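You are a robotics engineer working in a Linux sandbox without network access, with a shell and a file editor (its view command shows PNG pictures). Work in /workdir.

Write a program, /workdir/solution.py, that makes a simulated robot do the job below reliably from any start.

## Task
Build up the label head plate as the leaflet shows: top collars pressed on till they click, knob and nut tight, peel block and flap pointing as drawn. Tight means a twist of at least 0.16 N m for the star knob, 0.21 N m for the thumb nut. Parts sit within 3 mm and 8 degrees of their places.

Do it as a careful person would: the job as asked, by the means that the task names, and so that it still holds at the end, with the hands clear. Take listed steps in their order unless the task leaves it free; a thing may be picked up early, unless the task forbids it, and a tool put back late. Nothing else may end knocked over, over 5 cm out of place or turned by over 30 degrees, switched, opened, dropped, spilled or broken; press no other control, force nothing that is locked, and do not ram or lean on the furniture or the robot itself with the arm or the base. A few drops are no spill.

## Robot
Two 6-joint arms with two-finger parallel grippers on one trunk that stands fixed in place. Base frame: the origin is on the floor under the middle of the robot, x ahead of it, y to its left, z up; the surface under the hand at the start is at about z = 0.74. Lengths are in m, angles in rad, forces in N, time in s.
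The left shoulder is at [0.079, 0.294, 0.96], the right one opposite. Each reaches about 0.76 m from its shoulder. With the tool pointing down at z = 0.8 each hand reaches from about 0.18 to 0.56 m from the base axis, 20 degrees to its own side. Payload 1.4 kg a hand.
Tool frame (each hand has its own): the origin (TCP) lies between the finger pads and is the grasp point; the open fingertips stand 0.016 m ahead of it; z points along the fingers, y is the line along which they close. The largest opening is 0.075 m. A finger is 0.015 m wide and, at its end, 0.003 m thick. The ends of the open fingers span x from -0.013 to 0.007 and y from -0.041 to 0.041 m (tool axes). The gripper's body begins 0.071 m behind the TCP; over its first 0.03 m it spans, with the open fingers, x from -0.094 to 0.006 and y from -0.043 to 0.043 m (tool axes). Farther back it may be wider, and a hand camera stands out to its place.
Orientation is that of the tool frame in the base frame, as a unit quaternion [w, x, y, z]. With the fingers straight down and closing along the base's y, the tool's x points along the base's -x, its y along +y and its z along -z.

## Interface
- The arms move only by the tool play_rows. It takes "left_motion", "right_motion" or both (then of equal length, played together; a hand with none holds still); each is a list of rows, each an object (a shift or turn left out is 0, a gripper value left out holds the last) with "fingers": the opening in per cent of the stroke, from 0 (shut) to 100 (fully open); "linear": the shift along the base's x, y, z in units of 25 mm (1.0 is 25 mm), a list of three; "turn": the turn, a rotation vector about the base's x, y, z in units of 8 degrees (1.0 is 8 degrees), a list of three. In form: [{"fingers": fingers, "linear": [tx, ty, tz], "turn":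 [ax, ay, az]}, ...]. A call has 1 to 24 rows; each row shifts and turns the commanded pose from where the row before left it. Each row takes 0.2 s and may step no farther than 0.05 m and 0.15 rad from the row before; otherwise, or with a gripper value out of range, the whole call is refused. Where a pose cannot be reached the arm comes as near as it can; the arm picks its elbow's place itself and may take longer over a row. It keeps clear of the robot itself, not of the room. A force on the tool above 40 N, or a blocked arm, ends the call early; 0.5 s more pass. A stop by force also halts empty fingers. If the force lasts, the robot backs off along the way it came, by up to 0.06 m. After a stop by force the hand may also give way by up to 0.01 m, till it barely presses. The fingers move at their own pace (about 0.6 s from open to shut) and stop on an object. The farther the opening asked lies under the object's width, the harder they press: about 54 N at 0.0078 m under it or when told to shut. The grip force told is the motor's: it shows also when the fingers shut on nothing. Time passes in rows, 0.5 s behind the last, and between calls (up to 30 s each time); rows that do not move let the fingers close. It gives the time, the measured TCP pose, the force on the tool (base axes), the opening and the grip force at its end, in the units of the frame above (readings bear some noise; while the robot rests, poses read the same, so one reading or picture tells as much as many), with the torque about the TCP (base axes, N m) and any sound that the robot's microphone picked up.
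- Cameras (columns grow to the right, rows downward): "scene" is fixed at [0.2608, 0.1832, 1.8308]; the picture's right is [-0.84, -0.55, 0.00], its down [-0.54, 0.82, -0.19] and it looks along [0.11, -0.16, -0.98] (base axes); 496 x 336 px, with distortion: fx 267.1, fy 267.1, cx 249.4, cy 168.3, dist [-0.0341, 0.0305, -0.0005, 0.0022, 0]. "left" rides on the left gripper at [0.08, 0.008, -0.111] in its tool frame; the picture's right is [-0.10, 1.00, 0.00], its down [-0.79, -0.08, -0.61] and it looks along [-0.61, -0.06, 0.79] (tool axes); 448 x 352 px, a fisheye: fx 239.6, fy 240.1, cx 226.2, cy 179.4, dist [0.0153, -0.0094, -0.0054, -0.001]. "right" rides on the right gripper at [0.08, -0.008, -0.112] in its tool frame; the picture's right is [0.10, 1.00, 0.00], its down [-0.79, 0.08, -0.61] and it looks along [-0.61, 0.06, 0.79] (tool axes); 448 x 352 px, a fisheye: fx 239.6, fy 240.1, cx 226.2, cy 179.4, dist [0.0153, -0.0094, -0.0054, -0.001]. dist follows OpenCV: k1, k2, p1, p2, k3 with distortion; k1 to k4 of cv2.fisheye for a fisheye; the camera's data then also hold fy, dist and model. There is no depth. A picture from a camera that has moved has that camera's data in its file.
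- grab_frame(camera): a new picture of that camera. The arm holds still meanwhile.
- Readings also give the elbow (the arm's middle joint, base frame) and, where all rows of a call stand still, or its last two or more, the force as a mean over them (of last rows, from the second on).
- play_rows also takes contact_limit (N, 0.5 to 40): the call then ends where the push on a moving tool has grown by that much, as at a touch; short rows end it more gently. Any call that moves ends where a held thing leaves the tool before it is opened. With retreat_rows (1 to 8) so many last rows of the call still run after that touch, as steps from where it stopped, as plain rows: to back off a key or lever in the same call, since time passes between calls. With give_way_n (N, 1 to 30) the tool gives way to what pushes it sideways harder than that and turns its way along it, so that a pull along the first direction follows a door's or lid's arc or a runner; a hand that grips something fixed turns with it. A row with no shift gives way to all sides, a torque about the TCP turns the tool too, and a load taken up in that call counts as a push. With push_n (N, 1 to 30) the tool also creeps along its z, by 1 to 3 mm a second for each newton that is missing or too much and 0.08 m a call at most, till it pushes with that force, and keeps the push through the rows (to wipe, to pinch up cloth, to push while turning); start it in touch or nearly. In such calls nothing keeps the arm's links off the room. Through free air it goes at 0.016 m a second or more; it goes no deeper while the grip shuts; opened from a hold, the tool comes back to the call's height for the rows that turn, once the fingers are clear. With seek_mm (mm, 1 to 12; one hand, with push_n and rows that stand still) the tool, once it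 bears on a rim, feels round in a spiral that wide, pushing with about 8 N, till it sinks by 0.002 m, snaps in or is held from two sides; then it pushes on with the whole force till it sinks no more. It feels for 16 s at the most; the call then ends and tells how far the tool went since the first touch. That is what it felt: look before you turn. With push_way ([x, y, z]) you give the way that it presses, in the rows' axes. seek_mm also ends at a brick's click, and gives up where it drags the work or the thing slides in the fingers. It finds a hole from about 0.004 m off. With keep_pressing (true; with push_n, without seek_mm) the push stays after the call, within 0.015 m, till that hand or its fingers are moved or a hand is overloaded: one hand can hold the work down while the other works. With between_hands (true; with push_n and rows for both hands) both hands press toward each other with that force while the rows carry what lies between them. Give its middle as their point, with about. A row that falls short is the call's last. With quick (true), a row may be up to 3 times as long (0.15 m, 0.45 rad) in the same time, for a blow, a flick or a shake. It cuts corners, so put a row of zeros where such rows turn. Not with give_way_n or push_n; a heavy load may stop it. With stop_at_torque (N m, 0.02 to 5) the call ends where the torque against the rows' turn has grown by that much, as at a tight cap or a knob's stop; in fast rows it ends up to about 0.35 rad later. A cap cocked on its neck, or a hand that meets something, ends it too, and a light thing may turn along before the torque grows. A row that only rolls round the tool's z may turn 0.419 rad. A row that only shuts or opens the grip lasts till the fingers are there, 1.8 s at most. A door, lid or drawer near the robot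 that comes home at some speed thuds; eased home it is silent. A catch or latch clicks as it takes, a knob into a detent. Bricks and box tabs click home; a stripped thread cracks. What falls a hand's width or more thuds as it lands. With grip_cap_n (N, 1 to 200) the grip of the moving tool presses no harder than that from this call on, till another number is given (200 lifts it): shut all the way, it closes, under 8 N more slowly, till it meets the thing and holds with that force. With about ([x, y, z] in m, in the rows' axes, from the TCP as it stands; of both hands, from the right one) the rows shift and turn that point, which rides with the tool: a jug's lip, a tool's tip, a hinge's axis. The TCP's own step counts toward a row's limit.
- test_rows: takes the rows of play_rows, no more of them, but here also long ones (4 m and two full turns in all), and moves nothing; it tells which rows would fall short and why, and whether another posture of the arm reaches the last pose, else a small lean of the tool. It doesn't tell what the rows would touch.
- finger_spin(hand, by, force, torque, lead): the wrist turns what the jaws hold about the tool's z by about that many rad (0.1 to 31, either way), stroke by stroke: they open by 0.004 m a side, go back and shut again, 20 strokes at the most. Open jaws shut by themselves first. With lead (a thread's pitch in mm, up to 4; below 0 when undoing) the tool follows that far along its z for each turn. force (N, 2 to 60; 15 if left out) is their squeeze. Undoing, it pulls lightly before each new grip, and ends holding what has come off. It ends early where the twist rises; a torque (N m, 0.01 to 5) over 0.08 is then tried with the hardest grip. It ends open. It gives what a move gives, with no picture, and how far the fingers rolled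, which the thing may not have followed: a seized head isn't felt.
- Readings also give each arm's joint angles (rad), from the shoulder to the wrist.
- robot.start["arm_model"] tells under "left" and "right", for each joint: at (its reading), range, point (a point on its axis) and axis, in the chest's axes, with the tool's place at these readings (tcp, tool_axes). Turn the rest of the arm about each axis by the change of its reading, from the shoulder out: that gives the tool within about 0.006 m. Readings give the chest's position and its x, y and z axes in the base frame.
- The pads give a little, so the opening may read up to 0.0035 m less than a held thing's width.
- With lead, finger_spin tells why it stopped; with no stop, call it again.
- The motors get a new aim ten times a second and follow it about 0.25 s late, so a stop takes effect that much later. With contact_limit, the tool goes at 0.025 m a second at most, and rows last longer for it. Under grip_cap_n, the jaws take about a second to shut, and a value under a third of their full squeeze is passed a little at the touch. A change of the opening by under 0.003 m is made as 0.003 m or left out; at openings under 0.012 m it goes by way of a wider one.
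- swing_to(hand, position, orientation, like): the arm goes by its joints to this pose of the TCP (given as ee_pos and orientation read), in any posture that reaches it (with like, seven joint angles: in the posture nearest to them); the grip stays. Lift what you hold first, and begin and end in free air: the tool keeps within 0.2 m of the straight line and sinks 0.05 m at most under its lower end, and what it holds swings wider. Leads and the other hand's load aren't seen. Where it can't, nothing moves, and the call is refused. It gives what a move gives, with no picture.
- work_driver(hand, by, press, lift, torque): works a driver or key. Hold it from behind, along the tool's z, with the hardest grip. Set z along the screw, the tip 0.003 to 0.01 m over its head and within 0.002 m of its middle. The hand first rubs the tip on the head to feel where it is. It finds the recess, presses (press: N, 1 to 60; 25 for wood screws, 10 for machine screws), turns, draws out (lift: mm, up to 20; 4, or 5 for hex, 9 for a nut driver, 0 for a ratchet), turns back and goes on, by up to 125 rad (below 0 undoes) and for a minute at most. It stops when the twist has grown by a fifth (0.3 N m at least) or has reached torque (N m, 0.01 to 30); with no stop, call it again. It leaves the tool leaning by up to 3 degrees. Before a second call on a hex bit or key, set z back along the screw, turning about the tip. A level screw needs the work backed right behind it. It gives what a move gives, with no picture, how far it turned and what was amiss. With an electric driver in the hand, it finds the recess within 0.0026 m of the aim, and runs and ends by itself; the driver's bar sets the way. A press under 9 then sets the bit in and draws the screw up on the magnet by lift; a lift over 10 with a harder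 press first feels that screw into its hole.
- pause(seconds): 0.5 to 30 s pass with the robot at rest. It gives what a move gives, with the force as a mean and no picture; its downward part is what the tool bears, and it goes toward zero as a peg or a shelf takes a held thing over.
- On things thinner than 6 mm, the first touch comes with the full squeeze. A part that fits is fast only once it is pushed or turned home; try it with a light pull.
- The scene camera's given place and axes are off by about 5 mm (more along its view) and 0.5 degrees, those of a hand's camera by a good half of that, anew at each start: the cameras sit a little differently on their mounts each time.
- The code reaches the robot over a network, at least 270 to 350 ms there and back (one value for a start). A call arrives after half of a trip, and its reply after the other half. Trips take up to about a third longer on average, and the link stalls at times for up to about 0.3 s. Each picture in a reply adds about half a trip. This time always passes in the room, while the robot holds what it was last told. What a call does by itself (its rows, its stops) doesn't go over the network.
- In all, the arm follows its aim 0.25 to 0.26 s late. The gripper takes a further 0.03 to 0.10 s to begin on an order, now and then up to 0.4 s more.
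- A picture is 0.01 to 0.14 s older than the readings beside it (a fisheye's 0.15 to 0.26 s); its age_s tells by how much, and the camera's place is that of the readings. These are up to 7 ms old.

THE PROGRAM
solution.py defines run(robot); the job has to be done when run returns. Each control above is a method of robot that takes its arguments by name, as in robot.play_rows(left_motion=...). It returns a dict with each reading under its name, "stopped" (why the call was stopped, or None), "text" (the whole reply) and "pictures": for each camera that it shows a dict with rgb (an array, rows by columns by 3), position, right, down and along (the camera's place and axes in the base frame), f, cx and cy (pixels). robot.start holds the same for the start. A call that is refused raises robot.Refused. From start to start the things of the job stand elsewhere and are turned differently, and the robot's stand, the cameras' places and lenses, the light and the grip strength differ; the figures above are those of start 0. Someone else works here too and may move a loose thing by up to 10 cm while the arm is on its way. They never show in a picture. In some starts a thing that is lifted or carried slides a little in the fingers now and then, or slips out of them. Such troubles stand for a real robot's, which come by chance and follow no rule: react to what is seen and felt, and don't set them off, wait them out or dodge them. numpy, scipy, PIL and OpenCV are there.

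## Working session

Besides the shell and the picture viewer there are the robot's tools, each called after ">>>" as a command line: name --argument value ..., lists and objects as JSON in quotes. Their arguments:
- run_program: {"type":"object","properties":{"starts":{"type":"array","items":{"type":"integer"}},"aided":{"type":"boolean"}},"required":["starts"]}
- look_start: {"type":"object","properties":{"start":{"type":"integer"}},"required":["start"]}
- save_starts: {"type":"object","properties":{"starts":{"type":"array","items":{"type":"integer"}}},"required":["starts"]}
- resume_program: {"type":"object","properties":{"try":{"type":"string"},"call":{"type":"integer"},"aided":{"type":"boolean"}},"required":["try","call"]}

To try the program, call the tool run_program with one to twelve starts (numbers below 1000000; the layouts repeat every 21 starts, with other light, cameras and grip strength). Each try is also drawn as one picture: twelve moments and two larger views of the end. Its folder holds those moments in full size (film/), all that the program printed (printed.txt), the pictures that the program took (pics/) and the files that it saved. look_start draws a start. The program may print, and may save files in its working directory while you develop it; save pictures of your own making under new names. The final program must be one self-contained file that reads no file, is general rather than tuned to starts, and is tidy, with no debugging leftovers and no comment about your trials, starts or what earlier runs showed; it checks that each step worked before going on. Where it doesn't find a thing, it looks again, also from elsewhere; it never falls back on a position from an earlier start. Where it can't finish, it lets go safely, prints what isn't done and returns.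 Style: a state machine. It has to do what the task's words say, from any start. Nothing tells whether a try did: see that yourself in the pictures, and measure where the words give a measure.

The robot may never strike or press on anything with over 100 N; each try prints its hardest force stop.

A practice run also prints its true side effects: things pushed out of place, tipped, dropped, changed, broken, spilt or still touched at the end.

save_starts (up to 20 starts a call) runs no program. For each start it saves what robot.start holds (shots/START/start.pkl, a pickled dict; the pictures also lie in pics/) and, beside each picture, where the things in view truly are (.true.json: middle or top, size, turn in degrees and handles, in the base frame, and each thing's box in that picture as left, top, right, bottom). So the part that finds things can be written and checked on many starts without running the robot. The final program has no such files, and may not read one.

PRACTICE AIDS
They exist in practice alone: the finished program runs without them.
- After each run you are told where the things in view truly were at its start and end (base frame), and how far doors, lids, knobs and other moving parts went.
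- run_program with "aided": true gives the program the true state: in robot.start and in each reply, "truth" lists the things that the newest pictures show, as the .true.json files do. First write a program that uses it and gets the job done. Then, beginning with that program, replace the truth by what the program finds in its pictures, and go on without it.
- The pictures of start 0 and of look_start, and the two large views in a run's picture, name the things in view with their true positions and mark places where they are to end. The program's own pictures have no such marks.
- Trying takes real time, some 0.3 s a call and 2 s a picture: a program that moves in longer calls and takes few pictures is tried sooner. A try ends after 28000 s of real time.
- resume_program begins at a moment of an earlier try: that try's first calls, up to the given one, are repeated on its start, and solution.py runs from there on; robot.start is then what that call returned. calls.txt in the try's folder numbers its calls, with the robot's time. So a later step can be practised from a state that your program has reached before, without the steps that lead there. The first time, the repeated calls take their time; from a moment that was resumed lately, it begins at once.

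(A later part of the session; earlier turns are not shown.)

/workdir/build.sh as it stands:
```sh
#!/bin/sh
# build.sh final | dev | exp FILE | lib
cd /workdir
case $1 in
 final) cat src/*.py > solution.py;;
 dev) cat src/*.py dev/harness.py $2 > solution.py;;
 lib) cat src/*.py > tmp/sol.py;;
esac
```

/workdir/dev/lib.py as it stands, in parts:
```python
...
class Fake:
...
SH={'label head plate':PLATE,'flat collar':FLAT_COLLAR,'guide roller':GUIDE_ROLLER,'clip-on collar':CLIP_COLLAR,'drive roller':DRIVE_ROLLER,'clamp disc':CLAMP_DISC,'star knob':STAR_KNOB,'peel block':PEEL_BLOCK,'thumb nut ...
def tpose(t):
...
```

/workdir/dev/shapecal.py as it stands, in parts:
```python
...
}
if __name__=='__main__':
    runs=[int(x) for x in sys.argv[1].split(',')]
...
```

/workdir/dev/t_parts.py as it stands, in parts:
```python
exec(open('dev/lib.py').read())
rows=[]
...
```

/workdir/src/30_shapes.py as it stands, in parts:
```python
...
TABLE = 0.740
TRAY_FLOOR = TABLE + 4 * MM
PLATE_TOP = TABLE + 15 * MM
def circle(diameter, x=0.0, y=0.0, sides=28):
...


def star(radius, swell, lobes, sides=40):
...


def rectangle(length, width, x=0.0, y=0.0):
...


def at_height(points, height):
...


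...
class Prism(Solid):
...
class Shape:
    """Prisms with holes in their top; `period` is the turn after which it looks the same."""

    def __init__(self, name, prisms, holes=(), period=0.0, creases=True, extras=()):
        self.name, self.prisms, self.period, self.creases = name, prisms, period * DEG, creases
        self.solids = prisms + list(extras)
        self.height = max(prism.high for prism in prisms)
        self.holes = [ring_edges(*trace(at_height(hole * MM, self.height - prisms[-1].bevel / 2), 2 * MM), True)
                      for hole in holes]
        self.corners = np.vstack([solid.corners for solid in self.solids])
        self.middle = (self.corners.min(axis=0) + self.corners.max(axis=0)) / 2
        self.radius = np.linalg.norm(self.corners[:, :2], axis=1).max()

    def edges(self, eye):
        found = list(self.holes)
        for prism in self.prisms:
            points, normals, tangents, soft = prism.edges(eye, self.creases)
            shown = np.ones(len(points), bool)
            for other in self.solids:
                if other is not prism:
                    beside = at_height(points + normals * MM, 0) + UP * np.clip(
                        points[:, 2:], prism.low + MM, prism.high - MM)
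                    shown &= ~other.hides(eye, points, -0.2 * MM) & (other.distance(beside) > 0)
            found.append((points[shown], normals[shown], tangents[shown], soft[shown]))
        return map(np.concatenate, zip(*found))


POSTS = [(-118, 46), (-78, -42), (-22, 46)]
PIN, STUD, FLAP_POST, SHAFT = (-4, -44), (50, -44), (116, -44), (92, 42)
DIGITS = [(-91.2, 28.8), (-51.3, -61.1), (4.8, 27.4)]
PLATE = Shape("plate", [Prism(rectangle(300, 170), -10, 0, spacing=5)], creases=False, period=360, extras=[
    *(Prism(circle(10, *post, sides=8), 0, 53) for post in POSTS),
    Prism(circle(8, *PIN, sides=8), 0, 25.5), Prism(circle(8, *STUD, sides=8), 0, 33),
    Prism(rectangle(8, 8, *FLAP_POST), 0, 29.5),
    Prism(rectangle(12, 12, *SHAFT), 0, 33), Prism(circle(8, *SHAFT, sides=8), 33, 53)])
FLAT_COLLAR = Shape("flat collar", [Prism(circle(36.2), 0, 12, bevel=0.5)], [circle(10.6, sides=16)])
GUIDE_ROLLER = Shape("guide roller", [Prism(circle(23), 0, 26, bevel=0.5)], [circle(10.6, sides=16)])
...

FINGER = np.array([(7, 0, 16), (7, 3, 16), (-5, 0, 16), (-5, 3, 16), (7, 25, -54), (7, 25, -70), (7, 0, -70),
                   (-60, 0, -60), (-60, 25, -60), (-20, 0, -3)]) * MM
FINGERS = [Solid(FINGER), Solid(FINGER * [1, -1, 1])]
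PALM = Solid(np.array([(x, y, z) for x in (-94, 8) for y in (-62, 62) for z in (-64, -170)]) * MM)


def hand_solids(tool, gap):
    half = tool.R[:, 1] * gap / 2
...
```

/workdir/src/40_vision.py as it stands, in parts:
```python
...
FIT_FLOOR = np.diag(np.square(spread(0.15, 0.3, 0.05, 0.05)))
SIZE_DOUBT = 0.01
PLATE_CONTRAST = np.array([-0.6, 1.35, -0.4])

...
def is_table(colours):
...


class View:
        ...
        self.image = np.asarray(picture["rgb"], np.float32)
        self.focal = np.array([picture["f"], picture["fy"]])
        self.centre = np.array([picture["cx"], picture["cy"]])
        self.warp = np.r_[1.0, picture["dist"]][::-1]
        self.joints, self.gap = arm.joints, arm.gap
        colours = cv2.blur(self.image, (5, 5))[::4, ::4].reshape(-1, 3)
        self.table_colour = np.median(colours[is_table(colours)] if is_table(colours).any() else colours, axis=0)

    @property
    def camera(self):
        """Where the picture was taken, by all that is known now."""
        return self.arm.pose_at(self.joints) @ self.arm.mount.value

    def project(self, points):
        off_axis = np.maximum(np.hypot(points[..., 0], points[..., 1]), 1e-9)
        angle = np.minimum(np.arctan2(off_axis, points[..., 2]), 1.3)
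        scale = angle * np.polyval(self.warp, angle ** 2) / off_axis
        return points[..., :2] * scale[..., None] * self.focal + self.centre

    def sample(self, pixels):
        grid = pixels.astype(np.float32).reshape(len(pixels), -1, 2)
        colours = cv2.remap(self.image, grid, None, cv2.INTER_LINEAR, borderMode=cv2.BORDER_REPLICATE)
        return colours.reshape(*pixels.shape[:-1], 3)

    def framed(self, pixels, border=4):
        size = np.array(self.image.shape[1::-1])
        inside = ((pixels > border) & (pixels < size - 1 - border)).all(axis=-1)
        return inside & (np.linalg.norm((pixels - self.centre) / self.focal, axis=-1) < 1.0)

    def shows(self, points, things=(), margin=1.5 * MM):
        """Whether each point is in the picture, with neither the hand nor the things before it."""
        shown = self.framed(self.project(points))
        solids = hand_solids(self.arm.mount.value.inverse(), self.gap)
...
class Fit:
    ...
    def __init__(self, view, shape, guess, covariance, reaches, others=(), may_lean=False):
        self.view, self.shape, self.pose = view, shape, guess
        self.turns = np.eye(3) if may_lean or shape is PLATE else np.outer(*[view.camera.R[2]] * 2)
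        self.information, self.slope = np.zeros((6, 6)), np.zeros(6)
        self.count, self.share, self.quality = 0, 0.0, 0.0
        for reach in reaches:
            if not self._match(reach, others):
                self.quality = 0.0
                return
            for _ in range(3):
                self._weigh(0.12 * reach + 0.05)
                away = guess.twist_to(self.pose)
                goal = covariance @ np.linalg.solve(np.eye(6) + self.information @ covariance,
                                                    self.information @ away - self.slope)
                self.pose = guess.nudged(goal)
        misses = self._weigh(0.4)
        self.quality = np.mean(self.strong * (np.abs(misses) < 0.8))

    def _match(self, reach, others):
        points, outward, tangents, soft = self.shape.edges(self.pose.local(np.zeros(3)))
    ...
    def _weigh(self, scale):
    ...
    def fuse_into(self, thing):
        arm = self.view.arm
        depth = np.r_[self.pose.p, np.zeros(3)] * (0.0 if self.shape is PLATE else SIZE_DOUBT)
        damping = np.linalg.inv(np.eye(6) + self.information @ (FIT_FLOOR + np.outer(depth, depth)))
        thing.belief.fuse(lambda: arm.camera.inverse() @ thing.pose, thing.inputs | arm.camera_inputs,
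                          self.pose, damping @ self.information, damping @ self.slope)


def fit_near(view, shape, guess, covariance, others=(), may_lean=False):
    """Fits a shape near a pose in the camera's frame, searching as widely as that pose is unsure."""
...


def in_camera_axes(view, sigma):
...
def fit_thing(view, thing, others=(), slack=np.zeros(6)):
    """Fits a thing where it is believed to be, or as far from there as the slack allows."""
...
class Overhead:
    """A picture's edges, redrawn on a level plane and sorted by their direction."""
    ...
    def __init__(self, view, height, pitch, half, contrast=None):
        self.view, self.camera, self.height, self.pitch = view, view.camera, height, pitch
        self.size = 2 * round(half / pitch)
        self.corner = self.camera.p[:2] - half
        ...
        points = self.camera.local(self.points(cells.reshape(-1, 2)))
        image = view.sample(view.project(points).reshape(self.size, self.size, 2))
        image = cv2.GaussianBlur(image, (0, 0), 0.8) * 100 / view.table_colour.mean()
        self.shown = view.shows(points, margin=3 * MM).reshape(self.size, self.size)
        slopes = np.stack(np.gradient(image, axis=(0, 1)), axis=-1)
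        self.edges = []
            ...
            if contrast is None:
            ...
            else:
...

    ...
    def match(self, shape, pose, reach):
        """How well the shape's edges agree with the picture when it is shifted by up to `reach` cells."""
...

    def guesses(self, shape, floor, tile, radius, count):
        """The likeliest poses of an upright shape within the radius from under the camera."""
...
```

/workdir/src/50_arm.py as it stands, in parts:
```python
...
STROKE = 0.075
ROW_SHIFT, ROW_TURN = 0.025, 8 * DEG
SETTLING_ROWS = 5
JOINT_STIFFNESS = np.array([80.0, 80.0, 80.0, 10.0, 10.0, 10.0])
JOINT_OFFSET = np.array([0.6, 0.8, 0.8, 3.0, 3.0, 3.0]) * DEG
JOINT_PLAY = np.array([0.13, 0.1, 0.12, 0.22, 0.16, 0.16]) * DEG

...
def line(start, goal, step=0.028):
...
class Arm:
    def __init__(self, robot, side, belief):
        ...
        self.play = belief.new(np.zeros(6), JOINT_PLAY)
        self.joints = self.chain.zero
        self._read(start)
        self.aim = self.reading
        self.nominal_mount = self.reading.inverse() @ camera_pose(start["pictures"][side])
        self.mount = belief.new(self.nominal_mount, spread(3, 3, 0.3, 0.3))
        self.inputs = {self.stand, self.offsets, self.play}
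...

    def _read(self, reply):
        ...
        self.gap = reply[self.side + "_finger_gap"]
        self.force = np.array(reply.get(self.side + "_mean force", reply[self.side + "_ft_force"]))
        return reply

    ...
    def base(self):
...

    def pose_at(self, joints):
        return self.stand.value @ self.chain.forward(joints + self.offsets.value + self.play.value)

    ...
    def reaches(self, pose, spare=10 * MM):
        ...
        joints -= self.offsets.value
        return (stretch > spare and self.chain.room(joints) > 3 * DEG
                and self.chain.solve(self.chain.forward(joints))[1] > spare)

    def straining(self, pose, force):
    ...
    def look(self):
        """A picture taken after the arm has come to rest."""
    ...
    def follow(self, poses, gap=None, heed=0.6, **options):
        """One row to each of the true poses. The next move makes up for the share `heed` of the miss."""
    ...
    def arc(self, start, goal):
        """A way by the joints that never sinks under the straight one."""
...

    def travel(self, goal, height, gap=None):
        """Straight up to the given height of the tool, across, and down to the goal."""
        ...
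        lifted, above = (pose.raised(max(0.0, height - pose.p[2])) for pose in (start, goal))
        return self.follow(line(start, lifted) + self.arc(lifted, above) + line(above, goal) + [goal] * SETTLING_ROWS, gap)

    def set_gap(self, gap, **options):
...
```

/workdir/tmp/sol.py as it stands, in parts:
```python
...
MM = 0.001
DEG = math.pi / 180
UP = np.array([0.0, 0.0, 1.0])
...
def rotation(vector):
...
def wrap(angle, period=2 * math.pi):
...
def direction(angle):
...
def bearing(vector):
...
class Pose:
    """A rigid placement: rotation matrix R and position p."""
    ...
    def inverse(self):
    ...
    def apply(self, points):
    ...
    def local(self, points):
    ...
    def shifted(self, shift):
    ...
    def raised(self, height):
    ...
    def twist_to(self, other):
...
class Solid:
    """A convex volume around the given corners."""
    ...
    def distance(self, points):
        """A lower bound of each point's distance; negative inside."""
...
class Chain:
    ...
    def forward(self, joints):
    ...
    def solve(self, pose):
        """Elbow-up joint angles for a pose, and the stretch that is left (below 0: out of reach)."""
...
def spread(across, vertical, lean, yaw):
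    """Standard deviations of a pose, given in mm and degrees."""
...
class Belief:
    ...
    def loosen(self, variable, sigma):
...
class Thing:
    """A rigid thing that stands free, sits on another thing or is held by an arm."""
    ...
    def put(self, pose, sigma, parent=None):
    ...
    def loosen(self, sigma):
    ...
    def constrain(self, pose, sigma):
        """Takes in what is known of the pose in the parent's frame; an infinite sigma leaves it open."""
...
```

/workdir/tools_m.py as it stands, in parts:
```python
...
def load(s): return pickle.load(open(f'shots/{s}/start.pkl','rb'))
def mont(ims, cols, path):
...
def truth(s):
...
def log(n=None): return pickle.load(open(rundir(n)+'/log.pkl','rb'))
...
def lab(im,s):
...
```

View /workdir/tmp/a.png

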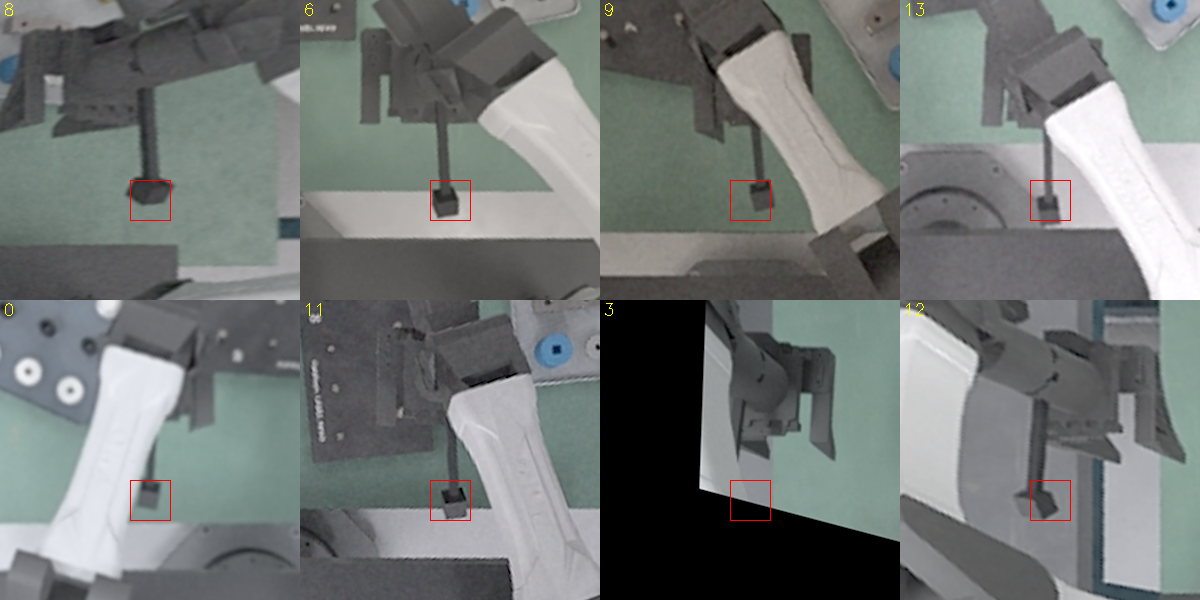

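```bash
cd /workdir; python3 - <<'E'
s=open('src/30_shapes.py').read()
s=s.replace('''PALM = Solid(np.array([(x, y, z) for x in (-94, 8) for y in (-62, 62) for z in (-64, -170)]) * MM)
''','''PALM = Solid(np.array([(x, y, z) for x in (-94, 8) for y in (-62, 62) for z in (-64, -170)]) * MM)
HAND_CAMERA = Solid(np.array([(x, y, z) for x in (62, 100) for y in (-22, 22) for z in (-102, -140)]) * MM)
PAD = np.array([0, 0, 10]) * MM
''')
s=s.replace('''    """Prisms with holes in their top; `period` is the turn after which it looks the same."""

    def __init__(self, name, prisms, holes=(), period=0.0, creases=True, extras=()):
        self.name, self.prisms, self.period, self.creases = name, prisms, period * DEG, creases
''','''    """Prisms with holes in their top. `period` is the turn after which it looks the same, and
    `colour` its brightness, warmth and greenness relative to the table."""

    def __init__(self, name, prisms, holes=(), period=0.0, colour=None, creases=True, extras=()):
        self.name, self.prisms, self.period, self.creases = name, prisms, period * DEG, creases
        self.colour = colour
''')
s=s.replace('''        self.middle = (''','''        self.surface = np.vstack([at_height(prism.rim[::2], level) for prism in self.solids
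                                  for level in np.arange(prism.high, max(prism.low, -MM), -10 * MM)])
        self.middle = (''')
a=s.index('FLAT_COLLAR ='); b=s.index('FINGER = ')
s=s[:a]+'''FLAT_COLLAR = Shape("flat collar", [Prism(circle(36.2), 0, 12, bevel=0.5)], [circle(10.6, sides=16)],
                    colour=(0.72, 0.08, -0.09))
GUIDE_ROLLER = Shape("guide roller", [Prism(circle(23), 0, 26, bevel=0.5)], [circle(10.6, sides=16)],
                     colour=(-1.05, 0.04, -0.09))
CLIP_COLLAR = Shape("clip-on collar", [Prism(circle(36), 0, 5), Prism(circle(22), 5, 19, bevel=0.6)],
                    colour=(0.55, 0.08, -0.09))
DRIVE_ROLLER = Shape("drive roller", [Prism(circle(44), 0, 34)], [rectangle(13, 13)],
                     period=90, colour=(0.0, -0.41, -0.01))
CLAMP_DISC = Shape("clamp disc", [Prism(circle(34.3), 0, 9, bevel=0.65)], [circle(8.8, sides=16)],
                   colour=(0.36, 0.06, -0.08))
STAR_KNOB = Shape("star knob", [Prism(circle(14), 0, 8), Prism(star(17, 2, 5), 8, 19, bevel=0.55)],
                  [circle(11.3, sides=16)], period=72, colour=(-0.75, 0.07, -0.09))
PEEL_BLOCK = Shape("peel block",
                   [Prism([(-18, -12.25), (89.5, -12.25), (89.5, -6), (68, 12.25), (-18, 12.25)], 0, 18)],
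                   [circle(8.4, sides=16), circle(8.4, 54, sides=16)], period=360, colour=(0.04, 0.10, -0.09))
THUMB_NUT = Shape("thumb nut", [Prism(circle(16), 0, 6), Prism(circle(27.3), 6, 16)], [circle(9, sides=16)],
                  colour=(-0.18, 0.46, 0.02))
FLAP = Shape("flap", [Prism(rectangle(40.5, 3, 30.25), 1, 25), Prism(circle(21.9), 0, 26, bevel=0.5)],
             [rectangle(8.5, 8.5)], period=360, colour=(0.15, 0.25, -0.11))

'''+s[b:]
s+='''

def grip_at(point, heading, tilt=0.0):
    """The tool's pose with the ends of its pads on both sides of the point."""
    tool = Pose.tool(point, heading, tilt)
    return tool.shifted(-tool.R @ PAD)


class Grip:
    """Where a shape is taken, what the opening then reads, and the headings that suit it (None: any)."""

    def __init__(self, x, height, width, headings=None):
        self.point, self.width = np.array([x, 0, height]) * MM, width * MM
        self.headings = headings and np.array(headings) * DEG


GRIPS = {FLAT_COLLAR: Grip(0, 8, 34.3), GUIDE_ROLLER: Grip(0, 17, 21.5), CLIP_COLLAR: Grip(0, 15, 20.8),
         DRIVE_ROLLER: Grip(0, 22, 42.8), CLAMP_DISC: Grip(0, 7.5, 32), STAR_KNOB: Grip(0, 13, 34.4),
         PEEL_BLOCK: Grip(27, 11, 23.6, [0, 180]), THUMB_NUT: Grip(0, 11, 26.5),
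         FLAP: Grip(0, 16, 20.8, [0, 180, 20, -20, 160, -160, 36, -36, 144, -144])}


class Step:
    """One step of the leaflet. The part meets posts at the heights `entries`, slides down to `rest`
    and ends at `seat`. `yaws` are the turns on the plate that are right (None: any)."""

    def __init__(self, shape, place, entries, seat, rest=None, yaws=None, clicks=False, twist=None):
        self.shape, self.place, self.entries = shape, np.array([*place, 0]) * MM, np.array(entries) * MM
        self.seat, self.rest = seat * MM, (seat if rest is None else rest) * MM
        self.any_yaw = yaws is None
        self.yaws = np.array(range(0, 360, 10) if yaws is None else yaws) * DEG
        self.clicks, self.twist = clicks, twist

    def on_plate(self, height, yaw=0.0):
        return Pose.level(self.place + UP * height, yaw)


THREAD_PITCH = 1.25 * MM
LEAFLET = [*(Step(FLAT_COLLAR, post, [53], 0) for post in POSTS),
           *(Step(GUIDE_ROLLER, post, [53], 12) for post in POSTS),
           *(Step(CLIP_COLLAR, post, [53], 38, rest=39, clicks=True) for post in POSTS),
           Step(DRIVE_ROLLER, SHAFT, [53, 33], 0, yaws=[0, 90, 180, 270]),
           Step(CLAMP_DISC, SHAFT, [53], 34),
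           Step(STAR_KNOB, SHAFT, [53], 43, rest=51, twist=0.16),
           Step(PEEL_BLOCK, PIN, [33, 25.5], 0, yaws=[0]),
           Step(THUMB_NUT, STUD, [33], 18, rest=25, twist=0.21),
           Step(FLAP, FLAP_POST, [29.5], 0, yaws=[0])]
'''
open('src/30_shapes.py','w').write(s)

s=open('src/50_arm.py').read()
s=s.replace('''        return (stretch > spare and self.chain.room(joints) > 3 * DEG
                and self.chain.solve(self.chain.forward(joints))[1] > spare)
''','''        if stretch < spare or self.chain.room(joints) < 3 * DEG:
            return False
        reading = self.chain.forward(joints)
        return (self.chain.solve(reading)[1] > spare and reading.apply(PALM.corners)[:, 0].min() > TRUNK_FRONT
                and reading.apply(HAND_CAMERA.corners)[:, 0].min() > TRUNK_FRONT - 40 * MM)
''')
s=s.replace("SETTLING_ROWS = 5\n","SETTLING_ROWS = 5\nTRUNK_FRONT = 0.165\nTRAVEL_HEIGHT = TABLE + 0.13\n")
s=s.replace('''        self.joints = self.chain.zero
''','''        self.joints = self.chain.zero
        self.inward = -np.sign(self.chain.base[1])
        self.calibrated = self.parked = False
        self.sounds = []
''')
s=s.replace('''        self.force = np.array(reply.get(self.side + "_mean force", reply[self.side + "_ft_force"]))
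''','''        self.moment = np.array(reply[self.side + "_moment"])
        self.sounds.append(reply.get("heard", ""))
''')
s=s.replace('''    def pose_at(self''','''    def azimuth(self, point):
        return bearing(point - self.base)

    def radius(self, points):
        return np.linalg.norm((points - self.base)[..., :2], axis=-1)

    def pose_at(self''')
s=s.replace('''    def travel(self, goal, height, gap=None):''','''    def travel(self, goal, gap=None, height=TRAVEL_HEIGHT):''')
s=s.replace('''        return self.follow(line(start, lifted) + self.arc(lifted, above) + line(above, goal) + [goal] * SETTLING_ROWS, gap)
''','''        self.parked = False
        way = line(start, lifted) + self.arc(lifted, above) + line(above, goal)
        return self.follow(way + [goal] * SETTLING_ROWS, gap)

    def park(self):
        if not self.parked:
            heading = -self.inward * 65 * DEG
            self.travel(Pose.tool(self.base + 0.28 * direction(heading) + UP * (TABLE + 0.21), heading))
            self.parked = True
''')
open('src/50_arm.py','w').write(s)

s=open('src/40_vision.py').read()
s=s.replace('''        depth = np.r_[self.pose.p, np.zeros(3)] * (0.0 if self.shape is PLATE else SIZE_DOUBT)
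        damping = np.linalg.inv(np.eye(6) + self.information @ (FIT_FLOOR + np.outer(depth, depth)))
''','''        damping = np.linalg.inv(np.eye(6) + self.information @ self.doubt)
''')
s=s.replace("SIZE_DOUBT = 0.01\n","SIZE_DOUBT = 0.07\n")
s=s.replace('''    @property
    def colour(self):
        """The logarithm of the colour within the outline, relative to the table's."""
        inner = self.pose.apply(0.75 * self.points + 0.25 * self.shape.middle)
        colours = self.view.sample(self.view.project(inner))
        return np.log((np.median(colours, axis=0) + 5) / (self.view.table_colour + 5))
''','''    @property
    def doubt(self):
        """The error that more edge points would not lessen, most of it in the distance told by size."""
        depth = np.r_[self.pose.p * np.linalg.norm(self.pose.p), np.zeros(3)] * SIZE_DOUBT
        return FIT_FLOOR + np.outer(depth, depth) * (self.shape is not PLATE)

    @property
    def colour_miss(self):
        inner = self.pose.apply(0.75 * self.points + 0.25 * self.shape.middle)
        return self.view.colour_miss(np.median(self.view.sample(self.view.project(inner)), axis=0), self.shape)

    @property
    def good(self):
        if self.shape is PLATE:
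            return self.quality > 0.8
        return self.quality > 0.5 and self.colour_miss < 1
''')
s=s.replace('''        misses = self._weigh(0.4)
''','''        misses = self._weigh(0.4)
        away = guess.twist_to(self.pose)
        self.surprise = math.sqrt(away @ np.linalg.solve(covariance + self.doubt, away))
''')
s=s.replace("self.count, self.share, self.quality = 0, 0.0, 0.0","self.count, self.share, self.quality, self.surprise = 0, 0.0, 0.0, 0.0")
s=s.replace('''    def framed(self''','''    def colour_miss(self, colours, shape):
        """How unlike the shape's colour the colours are; up to 1 counts as alike."""
        red, green, blue = np.moveaxis(np.log((colours + 5) / (self.table_colour + 5)), -1, 0)
        seen = np.stack([(red + green + blue) / 3, (red - blue) / 2, (2 * green - red - blue) / 4], axis=-1)
        leeway = [0.6, 0.1 + 0.3 * abs(shape.colour[1]), 0.08]
        return np.linalg.norm((seen - shape.colour) / leeway, axis=-1)

    def framed(self''')
s=s.replace('''        image = view.sample(view.project(points).reshape(self.size, self.size, 2))
        image = cv2.GaussianBlur(image, (0, 0), 0.8) * 100 / view.table_colour.mean()
''','''        self.image = cv2.GaussianBlur(view.sample(view.project(points).reshape(cells.shape)), (0, 0), 0.8)
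''')
s=s.replace("np.gradient(image, axis=(0, 1)), axis=-1)","np.gradient(self.image, axis=(0, 1)), axis=-1) * 100 / view.table_colour.mean()")
a=s.index('    def guesses')
s=s[:a]+'''    def tiles(self, shape, side, centre, radius):
        """The middles of those squares around the centre in which the shape's colour shows."""
        alike = ((self.view.colour_miss(self.image, shape) < 1) & self.shown).astype(np.float32)
        share = cv2.blur(alike, (round(side / self.pitch),) * 2, borderType=cv2.BORDER_CONSTANT)
        grid = np.mgrid[-8:9, -8:9].reshape(2, -1).T * side
        middles = centre[:2] + grid[np.linalg.norm(grid, axis=1) < radius]
        cells = np.clip((middles - self.corner) / self.pitch, 0, self.size - 1).astype(int)
        return middles[share[cells[:, 0], cells[:, 1]] > 0.01]

    def guesses(self, shape, floor, middles, side, count):
        """The likeliest poses of an upright shape in the squares with these middles, with their scores."""
        period = math.pi if shape is PLATE else shape.period
        yaws = np.linspace(0, period, max(1, round(period / max(4 * self.pitch / shape.radius, 6 * DEG))), False)
        reach, found = math.ceil(side / 2 / self.pitch), []
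        for middle in at_height(middles, floor):
            for yaw in yaws:
                pose = Pose.level(middle - rotation(UP * yaw) @ shape.middle * [1, 1, 0], yaw)
                scores = self.match(shape, pose, reach)
                shift = (np.array(np.unravel_index(scores.argmax(), scores.shape)) - reach) * self.pitch
                found.append((scores.max(), pose.shifted(np.r_[shift, 0])))
        best = []
        for score, pose in sorted(found, key=lambda item: -item[0]):
            if len(best) < count and all(np.linalg.norm(pose.p - other.p) > 6 * self.pitch for _, other in best):
                best.append((score, pose))
        return best


def digit_contrast(view, pose):
    """The contrast of the faintest post number that a plate at this pose would show."""
    patch = np.mgrid[-3:4, -3:4].reshape(2, -1).T * 2.0
    patches = [pose.apply(at_height((patch + digit) * MM, 0)) for digit in DIGITS]
    greys = [view.sample(view.project(points)).mean(axis=1) for points in patches if view.shows(points).all()]
    if len(greys) < 2:
        return 0.0
    return min(np.percentile(grey, 88) - np.percentile(grey, 10) for grey in greys) / view.table_colour.mean()


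def sight_plate(view, others=(), expected_yaw=None):
    """Finds the plate anywhere in a picture. Its numbers tell its ends apart, unless its yaw is expected."""
    overhead = Overhead(view, PLATE_TOP, 4 * MM, 0.6, PLATE_CONTRAST)
    camera, half_turn = view.camera, Pose.level(np.zeros(3), math.pi)
    covariance = in_camera_axes(view, spread(8, 2, 0.5, 3) if view.arm.calibrated else spread(8, 10, 3, 3))
    for _, guess in overhead.guesses(PLATE, PLATE_TOP, camera.p[None], 0.5, 3):
        fit = fit_near(view, PLATE, camera.inverse() @ guess, covariance, others)
        if fit.quality < 0.88 or fit.share < 0.55:
            continue
        ways = [fit.pose, fit.pose @ half_turn]
        if expected_yaw is None:
            right = [digit_contrast(view, way) > 0.3 for way in ways]
        else:
            right = [abs(wrap((camera @ way).yaw - expected_yaw)) < 60 * DEG for way in ways]
        if sum(right) == 1:
            return fit_near(view, PLATE, ways[right.index(True)], covariance / 9, others)
    return None


def sight_parts(view, floor_at, centre, radius):
    """Fits of the upright parts around the centre; where several shapes suit one place, the best wins."""
    overhead, camera, rated = Overhead(view, TRAY_FLOOR + 10 * MM, 1.25 * MM, 0.36), view.camera, []
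    covariance = in_camera_axes(view, spread(2, 1.5, 0, 5))
    for shape in GRIPS:
        middles = overhead.tiles(shape, 0.06, centre, radius)
        for score, guess in overhead.guesses(shape, TRAY_FLOOR, middles, 0.06, 8):
            guess = guess.raised(floor_at(view, shape, guess) - TRAY_FLOOR)
            if score > 0.55:
                fit = fit_near(view, shape, camera.inverse() @ guess, covariance)
                if fit.good and fit.share > 0.7 and fit.quality + score > 1.35:
                    rated.append((fit.quality + 0.5 * score - 0.3 * fit.colour_miss, fit))
    fits = []
    for _, fit in sorted(rated, key=lambda item: -item[0]):
        if not any(overlap(fit.shape, camera @ fit.pose, other.shape, camera @ other.pose) for other in fits):
            fits.append(fit)
    return fits


def overlap(shape, pose, other_shape, other_pose):
    """Whether two shapes, seen from above, claim the same place."""
    outline, other = pose.apply(shape.surface)[:, :2], other_pose.apply(other_shape.surface)[:, :2]
    hulls = [cv2.convexHull((points / MM).astype(np.float32)) for points in (outline, other)]
    return cv2.intersectConvexConvex(*hulls)[0] > 0.35 * min(map(cv2.contourArea, hulls))
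'''
open('src/40_vision.py','w').write(s)
E
cat > src/60_bench.py <<'E'


# ----------------------------------------------------------------------------------------------
# The bench: where everything is
# ----------------------------------------------------------------------------------------------

SWEET_RAY = np.array([0.0, -0.305, 0.952])
PLATE_SLACK = spread(8, 0, 0, 3)


class TableMap:
    """Where bare table has been seen."""

    PITCH, CORNER, CELLS = 5 * MM, np.array([0.05, -0.85]), (160, 340)

    def __init__(self):
        self.bare = np.zeros(self.CELLS, bool)
        cells = np.moveaxis(np.indices(self.CELLS), 0, -1).reshape(-1, 2)
        self.points = at_height(self.CORNER + cells * self.PITCH, TABLE)

    def add(self, view):
        near = np.flatnonzero(np.linalg.norm((self.points - view.camera.p)[:, :2], axis=1) < 0.33)
        points = view.camera.local(self.points[near])
        self.bare.flat[near] |= view.shows(points, margin=4 * MM) & is_table(view.sample(view.project(points)))

    def under(self, plate):
        return (np.abs(plate.local(self.points)[:, :2]) < PLATE.corners.max(axis=0)[:2]).all(axis=1).reshape(self.CELLS)

    def clearances(self, plate):
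        """Each cell's distance from the table's edge and from what stands there, but for the plate."""
        self.bare |= self.under(plate)
        taken = cv2.morphologyEx(np.uint8(~self.bare), cv2.MORPH_OPEN, np.ones((5, 5), np.uint8))
        return cv2.distanceTransform(1 - taken, cv2.DIST_L2, 5) * self.PITCH

    def depths(self):
        """Each cell's distance from bare table: a tray's rim is where this is small."""
        return cv2.distanceTransform(np.uint8(~self.bare), cv2.DIST_L2, 5) * self.PITCH

    def read(self, grid, points):
        cells = np.clip(np.round((points[..., :2] - self.CORNER) / self.PITCH), 0, np.subtract(self.CELLS, 1))
        return grid[cells[..., 0].astype(int), cells[..., 1].astype(int)]


class Bench:
    def __init__(self, robot):
        self.belief = Belief()
        self.arms = [Arm(robot, side, self.belief) for side in ("right", "left")]
        self.plate = Thing(PLATE, self.belief)
        self.parts = [Thing(step.shape, self.belief) for step in LEAFLET]
        self.map = TableMap()

    def loose(self, shape=None):
        return [part for part in self.parts if part.found and not part.parent and shape in (None, part.shape)]

    def others(self, thing):
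        """The things that may hide this one or be in the way near it."""
        return [other for other in (self.plate, *self.parts) if other.found and other is not thing
                and (PLATE in (thing.shape, other.shape) or np.linalg.norm(other.pose.p - thing.pose.p) < 0.16)]

    def use(self, arm):
        """Gives the arm the room to itself."""
        for other in self.arms:
            if other is not arm:
                other.park()

    def viewpoint(self, arm, point, distance=0.3, roll=0.0):
        """A pose from which the camera sees the point well above the fingers, or as nearly so as it can."""
        heading, ray = arm.azimuth(point), arm.mount.value.R @ SWEET_RAY
        for short in np.arange(0.0, 0.3, 0.03):
            aim = point + direction(heading) * short * np.sign(0.42 - arm.radius(point))
            for tilt in (0, 10, -10, 20, 30):
                tool = Pose.tool(np.zeros(3), heading + roll, tilt * DEG)
                tool = tool.shifted(aim - tool.apply(arm.mount.value.p + ray * distance))
                tool = tool.raised(max(0.0, TRAVEL_HEIGHT - tool.p[2]))
                if arm.reaches(tool):
                    return tool
        return None

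    def look_at(self, arm, point, distance=0.3, roll=0.0, things=()):
        """Takes a picture of the point, if there is a viewpoint, and learns from the plate in it."""
        pose = self.viewpoint(arm, point, distance, roll)
        if pose is None:
            return None
        self.use(arm)
        arm.travel(pose, None if any(part.parent is arm for part in self.parts) else STROKE)
        return self.observe(arm, *things)

    def observe(self, arm, *things):
        """Takes a picture and follows the plate and the given things in it."""
        view = arm.look()
        view.seen = {self.plate: self.follow_plate(view)}
        view.seen.update({thing: self.follow_part(view, thing) for thing in things})
        return view

    def follow_plate(self, view):
        """Whether the plate was seen; None if too little of it should show to tell."""
        plate, arm, others = self.plate, view.arm, self.others(self.plate)
        if plate.found and arm.calibrated:
            fit = fit_thing(view, plate, others)
            if fit.good and fit.surprise < 5:
                fit.fuse_into(plate)
                return True
            if fit.count < 35:
                return None
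            fit = fit_thing(view, plate, others, PLATE_SLACK)
            if fit.good:
                plate.loosen(PLATE_SLACK)
                fit.fuse_into(plate)
                return True
        fit = sight_plate(view, [], plate.pose.yaw if plate.found else None)
        if not fit:
            return False
        if arm.calibrated or not plate.found:
            seen = view.camera @ fit.pose
            plate.put(Pose.level([*seen.p[:2], PLATE_TOP], seen.yaw), spread(50, 0.5, 0.1, 20))
        fit.fuse_into(plate)
        arm.calibrated = True
        return True

    def follow_part(self, view, part):
        """Whether the part was seen where it is believed to be; None if too little of it should show."""
        fit = fit_thing(view, part, self.others(part))
        if fit.share < 0.4 or fit.count < 12:
            return None
        if not fit.good or fit.surprise > 4:
            held = isinstance(part.parent, Arm)
            slack = spread(3, 5, 6, 6) if held else spread(3, 0.5, 0, 6 if part.shape.period else 0)
            wider = fit_thing(view, part, self.others(part), slack)
            if not wider.good:
                return False
            if held:
                axes = np.kron(np.eye(2), part.parent.pose.R.T)
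                slack = np.sqrt(axes ** 2 @ slack ** 2) * [1, 0.1, 1, 0.1, 1, 1]
            part.loosen(slack)
            fit = wider
        fit.fuse_into(part)
        return True

    def floor_at(self, view, shape, pose):
        """The height of what a part at this place stands on."""
        middle = pose.apply(shape.middle)
        if self.plate.found and PLATE.prisms[0].distance(self.plate.pose.local(middle) * [1, 1, 0] - UP * MM) < 0:
            return PLATE_TOP
        around = view.camera.local(pose.apply(at_height(1.4 * shape.surface[::3] - 0.4 * shape.middle, 0)))
        return TABLE if is_table(view.sample(view.project(around))).mean() > 0.4 else TRAY_FLOOR

    def take_stock(self, view, centre, radius):
        """Learns which loose parts stand around the centre, and forgets those that are gone."""
        self.map.add(view)
        camera = view.camera
        fits = [fit for fit in sight_parts(view, self.floor_at, centre, radius)
                if min(arm.radius((camera @ fit.pose).p) for arm in self.arms) < 0.68
                and not any(overlap(fit.shape, camera @ fit.pose, part.shape, part.pose)
                            for part in self.parts if part.found and part.parent)]
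        for part in self.loose():
            if any(overlap(fit.shape, camera @ fit.pose, part.shape, part.pose) for fit in fits):
                part.found = False
            elif np.linalg.norm((part.pose.p - centre)[:2]) < radius:
                fit = fit_thing(view, part, self.others(part), spread(2, 1, 0, 3))
                part.found = fit.share < 0.7 or fit.good
        for fit in fits:
            seen = camera @ fit.pose
            spare = [part for part in self.parts if part.shape is fit.shape and not part.found]
            if spare:
                floor = self.floor_at(view, fit.shape, seen)
                spare[0].put(Pose.level([*seen.p[:2], floor], seen.yaw),
                             spread(10, 0.4, 0.1, 10 if fit.shape.period else 0))
                if view.joints is view.arm.joints:
                    fit.fuse_into(spare[0])
                else:
                    spare[0].constrain(spare[0].pose, spread(3, 1, 1, 3))

    def obstacles(self, point, without=None):
        things = [thing for thing in (self.plate, *self.parts)
                  if thing.found and thing is not without and not isinstance(thing.parent, Arm)]
        points = np.vstack([thing.pose.apply(thing.shape.surface) for thing in things])
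        return points[np.linalg.norm((points - point)[:, :2], axis=1) < 0.17]
E
cat > src/70_plan.py <<'E'


# ----------------------------------------------------------------------------------------------
# Planning: grasps, placings, and where to pull the plate
# ----------------------------------------------------------------------------------------------

PICK_ROOM, RELEASE_ROOM = 22 * MM, 12 * MM
APPROACH = 55 * MM
TILTS = np.array([0, 8, 16, 22, 28, 33, 38]) * DEG
EASY_REACH = 0.44
HANDLES = [*POSTS, PIN]
GYRATION = 0.1


def crowding(tool, gap, obstacles):
    """The cost of the hand's nearness to other things; infinite if it would touch them."""
    solids = hand_solids(tool, gap) + [(HAND_CAMERA, tool)]
    room = min(solid.distance(pose.local(obstacles)).min(initial=1.0) for solid, pose in solids)
    room = min(room, tool.apply(HAND_CAMERA.corners)[:, 2].min() - PLATE_TOP)
    return math.inf if room < 2 * MM else max(0.0, 2 - room / (5 * MM))


def awkwardness(arm, tool):
    swing = wrap(bearing(tool.R[:, 1]) - math.pi / 2 - arm.azimuth(tool.p))
    return (swing / (60 * DEG)) ** 2 + math.acos(min(1.0, -tool.R[2, 2])) / (15 * DEG)


class Grasp:
    """One way for an arm to take a part: the heading is relative to the part, if its shape asks for that."""

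    def __init__(self, arm, part, heading, tilt):
        self.arm, self.part, self.heading, self.tilt = arm, part, heading, tilt
        self.grip = GRIPS[part.shape]
        self.opening = min(STROKE, self.grip.width + PICK_ROOM)

    def tool_at(self, pose):
        heading = self.heading + (0.0 if self.grip.headings is None else pose.yaw)
        return grip_at(pose.apply(self.grip.point), heading, self.tilt)

    @property
    def tool(self):
        return self.tool_at(self.part.pose)


def grasps(bench, part, pose):
    """The grasps that are in reach and clear with the part at this pose, with their costs, cheapest first."""
    grip, options = GRIPS[part.shape], []
    obstacles, depths = bench.obstacles(pose.p, part), bench.map.depths()
    for arm in bench.arms:
        headings = grip.headings
        if headings is None:
            headings = arm.azimuth(pose.p) + np.arange(-90, 91, 15) * DEG
        options += [Grasp(arm, part, heading, tilt) for heading in headings for tilt in TILTS
                    if arm.calibrated and arm.radius(pose.p) < 0.7]
    rated = []
    for grasp in options:
        tool = grasp.tool_at(pose)
        if grasp.arm.reaches(tool, 4 * MM) and grasp.arm.reaches(tool.raised(APPROACH), 0.0):
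            tips = tool.apply([PAD + [0, side * (grasp.opening / 2 + 2 * MM), 0] for side in (-1, 1)])
            on_rim = abs(pose.p[2] - TRAY_FLOOR) < 2 * MM and bench.map.read(depths, tips).min() < 12 * MM
            rated.append((awkwardness(grasp.arm, tool) + crowding(tool, grasp.opening, obstacles) + 2 * on_rim, grasp))
    return sorted((item for item in rated if item[0] < math.inf), key=lambda item: item[0])


def best_placing(bench, arm, part, hold, step):
    """The cost and the yaw of the best way to fit the part, held as `hold` in the tool's frame."""
    plate = bench.plate.pose
    obstacles = bench.obstacles(plate.apply(step.place), part)
    tools = [(plate @ step.on_plate(step.rest, yaw) @ hold.inverse(), yaw) for yaw in step.yaws]
    best = math.inf, None
    for cost, tool, yaw in sorted(((awkwardness(arm, tool), tool, yaw) for tool, yaw in tools), key=lambda item: item[0]):
        if cost < best[0] and arm.reaches(tool) and arm.reaches(tool.raised(hover_height(step) - step.rest), 2 * MM):
            cost += crowding(tool, GRIPS[part.shape].width + RELEASE_ROOM, obstacles)
            best = min(best, (cost, yaw), key=lambda item: item[0])
    return best


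def hover_height(step):
    return max(step.entries[0] + 20 * MM, 70 * MM)


def best_grasp(bench, part, pose, step, shunned=()):
    """The cost of the best grasp with which the part goes straight to its place, and that grasp."""
    best = math.inf, None
    for cost, grasp in grasps(bench, part, pose):
        cost += 1.5 * sum(abs(wrap(grasp.heading - heading, math.pi)) < 25 * DEG for heading in shunned)
        if cost < best[0] and grasp.arm.radius(bench.plate.pose.apply(step.place)) < 0.62:
            cost += best_placing(bench, grasp.arm, part, grasp.tool_at(pose).inverse() @ pose, step)[0]
            best = min(best, (cost, grasp), key=lambda item: item[0])
    return best


def resting_pose(bench, arm, part, step):
    """A pose on the bare table at which the arm can leave the held part for a better grasp."""
    points = bench.map.points.reshape(*TableMap.CELLS, 3)[::5, ::5].reshape(-1, 3)
    room = np.minimum(bench.map.read(bench.map.clearances(bench.plate.pose), points),
                      PLATE.prisms[0].distance(at_height(bench.plate.pose.local(points), -MM)))
    for other in bench.loose():
        room = np.minimum(room, np.linalg.norm(points - other.pose.apply(other.shape.middle), axis=1) - other.shape.radius)
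    goal = bench.plate.pose.apply(step.place)
    fitter = min(bench.arms, key=lambda each: each.radius(goal))
    points = points[(room > np.linalg.norm(part.shape.corners - part.shape.middle, axis=1).max() + 20 * MM)
                    & (points[:, 0] > 0.24) & (arm.radius(points) < 0.56) & (fitter.radius(points) < 0.56)]
    cost = np.abs(fitter.radius(points) - 0.36) + np.abs(arm.radius(points) - 0.4) + 0.2 * np.linalg.norm(points - goal, axis=1)
    hold, best = part.variable.value, (math.inf, None)
    for point in points[np.argsort(cost)][:60:3]:
        poses = [Pose.level(point - rotation(UP * yaw) @ part.shape.middle * [1, 1, 0], yaw)
                 for yaw in np.arange(0, 360, 30) * DEG]
        poses = [pose for pose in poses for tool in [pose @ hold.inverse()]
                 if arm.reaches(tool) and arm.reaches(tool.raised(APPROACH), 0.0)
                 and crowding(tool, GRIPS[part.shape].width + RELEASE_ROOM, bench.obstacles(point)) < math.inf]
        poses.sort(key=lambda pose: awkwardness(arm, pose @ hold.inverse()))
        for pose in poses[:1 if GRIPS[part.shape].headings is None else None]:
            cost = best_grasp(bench, part, pose, step)[0] + awkwardness(arm, pose @ hold.inverse()) / 2
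            best = min(best, (cost, pose), key=lambda item: item[0])
        if best[1]:
            break
    return best[1]


def placed(states, points):
    """Points of the plate's frame on the table, for plate states (x, y, yaw) of any batch shape."""
    turn = np.exp(1j * states[..., 2:])
    flat = states[..., :1] + 1j * states[..., 1:2] + turn * (points[:, 0] + 1j * points[:, 1])
    return np.stack([flat.real, flat.imag, np.zeros(flat.shape)], axis=-1)


def pulled(states, handle, shifts):
    """The plate's states after its handle is shifted a little; friction makes its middle trail behind."""
    before = placed(states, handle[None])[..., 0, :2]
    lever = before - states[..., :2]
    turn = (lever[..., 0] * shifts[..., 1] - lever[..., 1] * shifts[..., 0]) / (GYRATION ** 2 + handle @ handle)
    turned = np.concatenate([np.zeros(shifts.shape), (states[..., 2] + turn)[..., None]], axis=-1)
    turned[..., :2] = before + shifts - placed(turned, handle[None])[..., 0, :2]
    return turned


def toil(bench, steps, states):
    """How hard the steps are with the plate in each of these states."""
    total = 0.0
    for step in steps:
        places = placed(states, (step.place + GRIPS[step.shape].point * (not step.any_yaw))[None])[..., 0, :]
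        parts = bench.loose(step.shape)
        strict = step.twist or step.shape in (PEEL_BLOCK, FLAP)
        costs = []
        for arm in bench.arms:
            stretch = np.maximum(arm.radius(places) - EASY_REACH + 0.02 * bool(step.twist), 0.0)
            handover = bool(parts) and min(arm.radius(part.pose.p) for part in parts) > 0.6
            costs.append(stretch * (100 if strict else 6) + np.maximum(stretch - 0.09, 0.0) * 100 + 1.5 * handover)
        total = total + np.min(costs, axis=0) + 100 * np.maximum((0.29 if strict else 0.275) - places[..., 0], 0.0)
    return total


def best_pull(bench, steps):
    """The arm, handle and shift of a pull on the plate that is worth its while, or None."""
    plate = bench.plate.pose
    start = np.array([[*plate.p[:2], plate.yaw]])
    clearances = bench.map.clearances(plate)
    for part in bench.loose():
        away = np.linalg.norm((bench.map.points - part.pose.p)[:, :2], axis=1) - part.shape.radius
        clearances = np.minimum(clearances, away.reshape(TableMap.CELLS))
    outline = PLATE.prisms[0].rim[::5]
    margin = min(20 * MM, bench.map.read(clearances, placed(start, outline)).min())

    def pulls(states):
        """All clear straight pulls from the states: origin, arm, handle, shift and the state they lead to."""
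        ways = np.array([direction(angle)[:2] for angle in np.arange(0, 360, 15) * DEG]) * 0.015
        for side, arm in enumerate(bench.arms):
            for number, handle in enumerate(np.array(HANDLES) * MM):
                now, shifts = np.repeat(states, len(ways), axis=0), np.tile(ways, (len(states), 1))
                origins = np.repeat(np.arange(len(states)), len(ways))
                for count in range(1, 25):
                    grip = placed(now, handle[None])[:, 0]
                    now = pulled(now, handle, shifts)
                    room = bench.map.read(clearances, placed(now, outline)).min(axis=1)
                    clear = (room >= margin) & (arm.radius(grip) < 0.56) & (grip[:, 0] > 0.26)
                    now, shifts, origins = now[clear], shifts[clear], origins[clear]
                    if count % 2 == 0:
                        yield np.c_[origins, np.full((len(now), 2), [side, number]), shifts * count, now]

    def effort(options):
        return 0.5 + 2 * np.linalg.norm(options[:, 3:5], axis=1)

    first = np.vstack([np.zeros((0, 8)), *pulls(start)])
    if not len(first):
        return None
    costs = effort(first) + toil(bench, steps, first[:, 5:])
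    _, distinct = np.unique(np.round(first[:, 5:] / [0.04, 0.04, 0.3]), axis=0, return_index=True)
    second = np.vstack([np.zeros((0, 8)), *pulls(first[distinct, 5:])])
    origins = distinct[second[:, 0].astype(int)]
    np.minimum.at(costs, origins, effort(first[origins]) + 0.5 + effort(second) + toil(bench, steps, second[:, 5:]))
    if costs.min() > toil(bench, steps, start)[0] - 0.5:
        return None
    _, side, number, *shift = first[costs.argmin(), :5]
    return bench.arms[int(side)], np.array([*HANDLES[int(number)], 0]) * MM, np.array([*shift, 0.0])
E
cat > dev/t_plan.py <<'E'
exec(open('dev/lib.py').read())
def world(s):
    st=M.load(s); b=Bench(Fake(st)); T=[(SH[t['name']],tpose(t)) for t in M.truth(s) if t['name'] in SH]
    for a in b.arms: a.calibrated=True
    for sh,p in T:
        th=b.plate if sh is PLATE else [x for x in b.parts if x.shape is sh and not x.found][0]
        th.put(p,np.zeros(6))
    P=b.map.points; bare=(P[:,0]>.13)&(P[:,0]<max(.68,b.plate.pose.apply(PLATE.corners)[:,0].max()+.03))
    g=[p.pose for p in b.loose(GUIDE_ROLLER)]; trays=[Pose.level(np.mean([p.p for p in g],0),g[0].yaw)]
    k=b.loose(PEEL_BLOCK)[0].pose; trays.append(k@Pose.level([.0353+.028,0,0]))
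    for t in trays: bare&=np.abs(t.local(P)[:,:2]).max(1)>.116
    b.map.bare=bare.reshape(TableMap.CELLS); return b
def draw(im,pose,col):
    px=lambda P:np.int32(np.c_[(.7-P[:,1])*400,(.85-P[:,0])*400])
    cv2.polylines(im,[px(pose.apply(PLATE.prisms[0].top))],True,col,1)
    for p in px(pose.apply(at_height(np.array(POSTS)*MM,0))): cv2.circle(im,tuple(p),2,col,-1)
if __name__=='__main__':
  ims=[]
  for s in map(int,sys.argv[2:]):
    b=world(s); im=np.repeat(np.uint8(b.map.bare[::-1,::-1][:,30:310]*60)[...,None],3,2); im=cv2.resize(im,None,fx=2,fy=2); draw(im,b.plate.pose,(255,0,0)); t0=time.time(); o=''
    st=lambda: np.array([[*b.plate.pose.p[:2],b.plate.pose.yaw]])
    o+='%.1f'%toil(b,LEAFLET,st())[0]
    for k in range(4):
        pl=best_pull(b,LEAFLET)
        if not pl: break
        a,h,sh=pl; x=st()
        for _ in range(20): x=pulled(x,h[:2],sh[None,:2]/20)
        b.plate.put(Pose.level([*x[0,:2],PLATE_TOP],x[0,2]),np.zeros(6)); draw(im,b.plate.pose,(0,255,0) if k==0 else (255,255,0)); o+=' %s %.2f-> %.1f'%(a.side[0],np.linalg.norm(sh),toil(b,LEAFLET,x)[0])
    t1=time.time(); o+=' |'
    for step in LEAFLET:
        c=[(*best_grasp(b,p,p.pose,step),p) for p in b.loose(step.shape)]; cost,g,p=min(c,key=lambda x:x[0])
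        if g: o+=' %s%d'%(g.arm.side[0],round(g.tilt/DEG))
        else:
            G=grasps(b,p,p.pose)
            if not G: o+=' NOGRASP:'+step.shape.name[:5]
            else:
                g=G[0][1]; p.put(g.tool.inverse()@p.pose,np.zeros(6),g.arm); rp=resting_pose(b,g.arm,p,step); o+=' relay'+('' if rp else 'FAIL')+':'+step.shape.name[:5]
        p.put(step.on_plate(step.seat),np.zeros(6),b.plate)
    print(s,o,'%.0f+%.0f s'%(t1-t0,time.time()-t1)); sys.stdout.flush(); ims.append(M.lab(im,s))
  M.mont(ims,3,'tmp/%s.png'%sys.argv[1])
E
./build.sh lib; (timeout 500 python3 dev/t_plan.py a 0 1 2 3 4 5 6 7 8 9 > tmp/o1.txt 2>&1 & timeout 500 python3 dev/t_plan.py b 10 11 12 13 14 15 16 17 18 19 > tmp/o2.txt 2>&1; wait); cat tmp/o1.txt tmp/o2.txt
```

```text
0 60.8 r 0.18-> 0.0 | l0 l0 l0 l0 l0 l0 l0 l8 l16 r0 relayFAIL:clamp r0 r16 r22 r33 0+32 s
1 94.5 r 0.03-> 57.4 r 0.18-> 0.0 | l0 l0 l0 l0 l0 l0 l0 l0 l0 r0 relayFAIL:clamp r0 r0 r0 r8 0+33 s
2 5.4 r 0.15-> 1.1 | l0 l0 l16 l0 l0 l16 l16 l16 l16 r0 relayFAIL:clamp r0 r0 r0 r16 0+31 s
3 6.6 r 0.18-> 4.7 r 0.06-> 21.2 r 0.06-> 0.1 | l0 l0 l0 l0 l8 l22 l16 l22 l33 r0 relayFAIL:clamp r0 r0 r0 r0 0+35 s
4 3.0 r 0.03-> 1.1 | r0 r0 r22 r8 r16 r28 r16 r28 r38 r0 relayFAIL:clamp r0 r0 r8 r0 0+34 s
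5 54.9 r 0.18-> 0.0 | l0 l0 l0 l0 l0 l0 l0 l8 l16 r0 relayFAIL:clamp r0 r0 r16 r0 0+33 s
6 65.8 l 0.18-> 0.2 | l0 l0 l0 l0 l8 l16 l22 l22 l28 r0 relayFAIL:clamp r0 r0 r28 r28 0+37 s
7 15.0 r 0.18-> 14.5 r 0.27-> 1.0 | l0 l0 l8 l0 l0 l16 l22 l22 l22 r0 relayFAIL:clamp r0 r0 r8 r0 0+32 s
8 113.9 r 0.09-> 49.0 r 0.06-> 54.6 r 0.15-> 6.9 | l16 l16 l0 l16 l16 l8 l22 l22 l22 r0 relayFAIL:clamp r0 r0 r8 r0 0+16 s
9 171.1 r 0.06-> 117.1 r 0.21-> 10.5 r 0.06-> 0.6 | l0 l0 l0 l0 l0 l8 l22 l22 l22 r0 relayFAIL:clamp r0 r0 r22 r8 1+35 s
Traceback (most recent call last):
  File "/workdir/dev/t_plan.py", line 1, in <module>
    exec(open('dev/lib.py').read())
    ~~~~^^^^^^^^^^^^^^^^^^^^^^^^^^^
  File "<string>", line 5, in <module>
NameError: name 'np' is not defined
```

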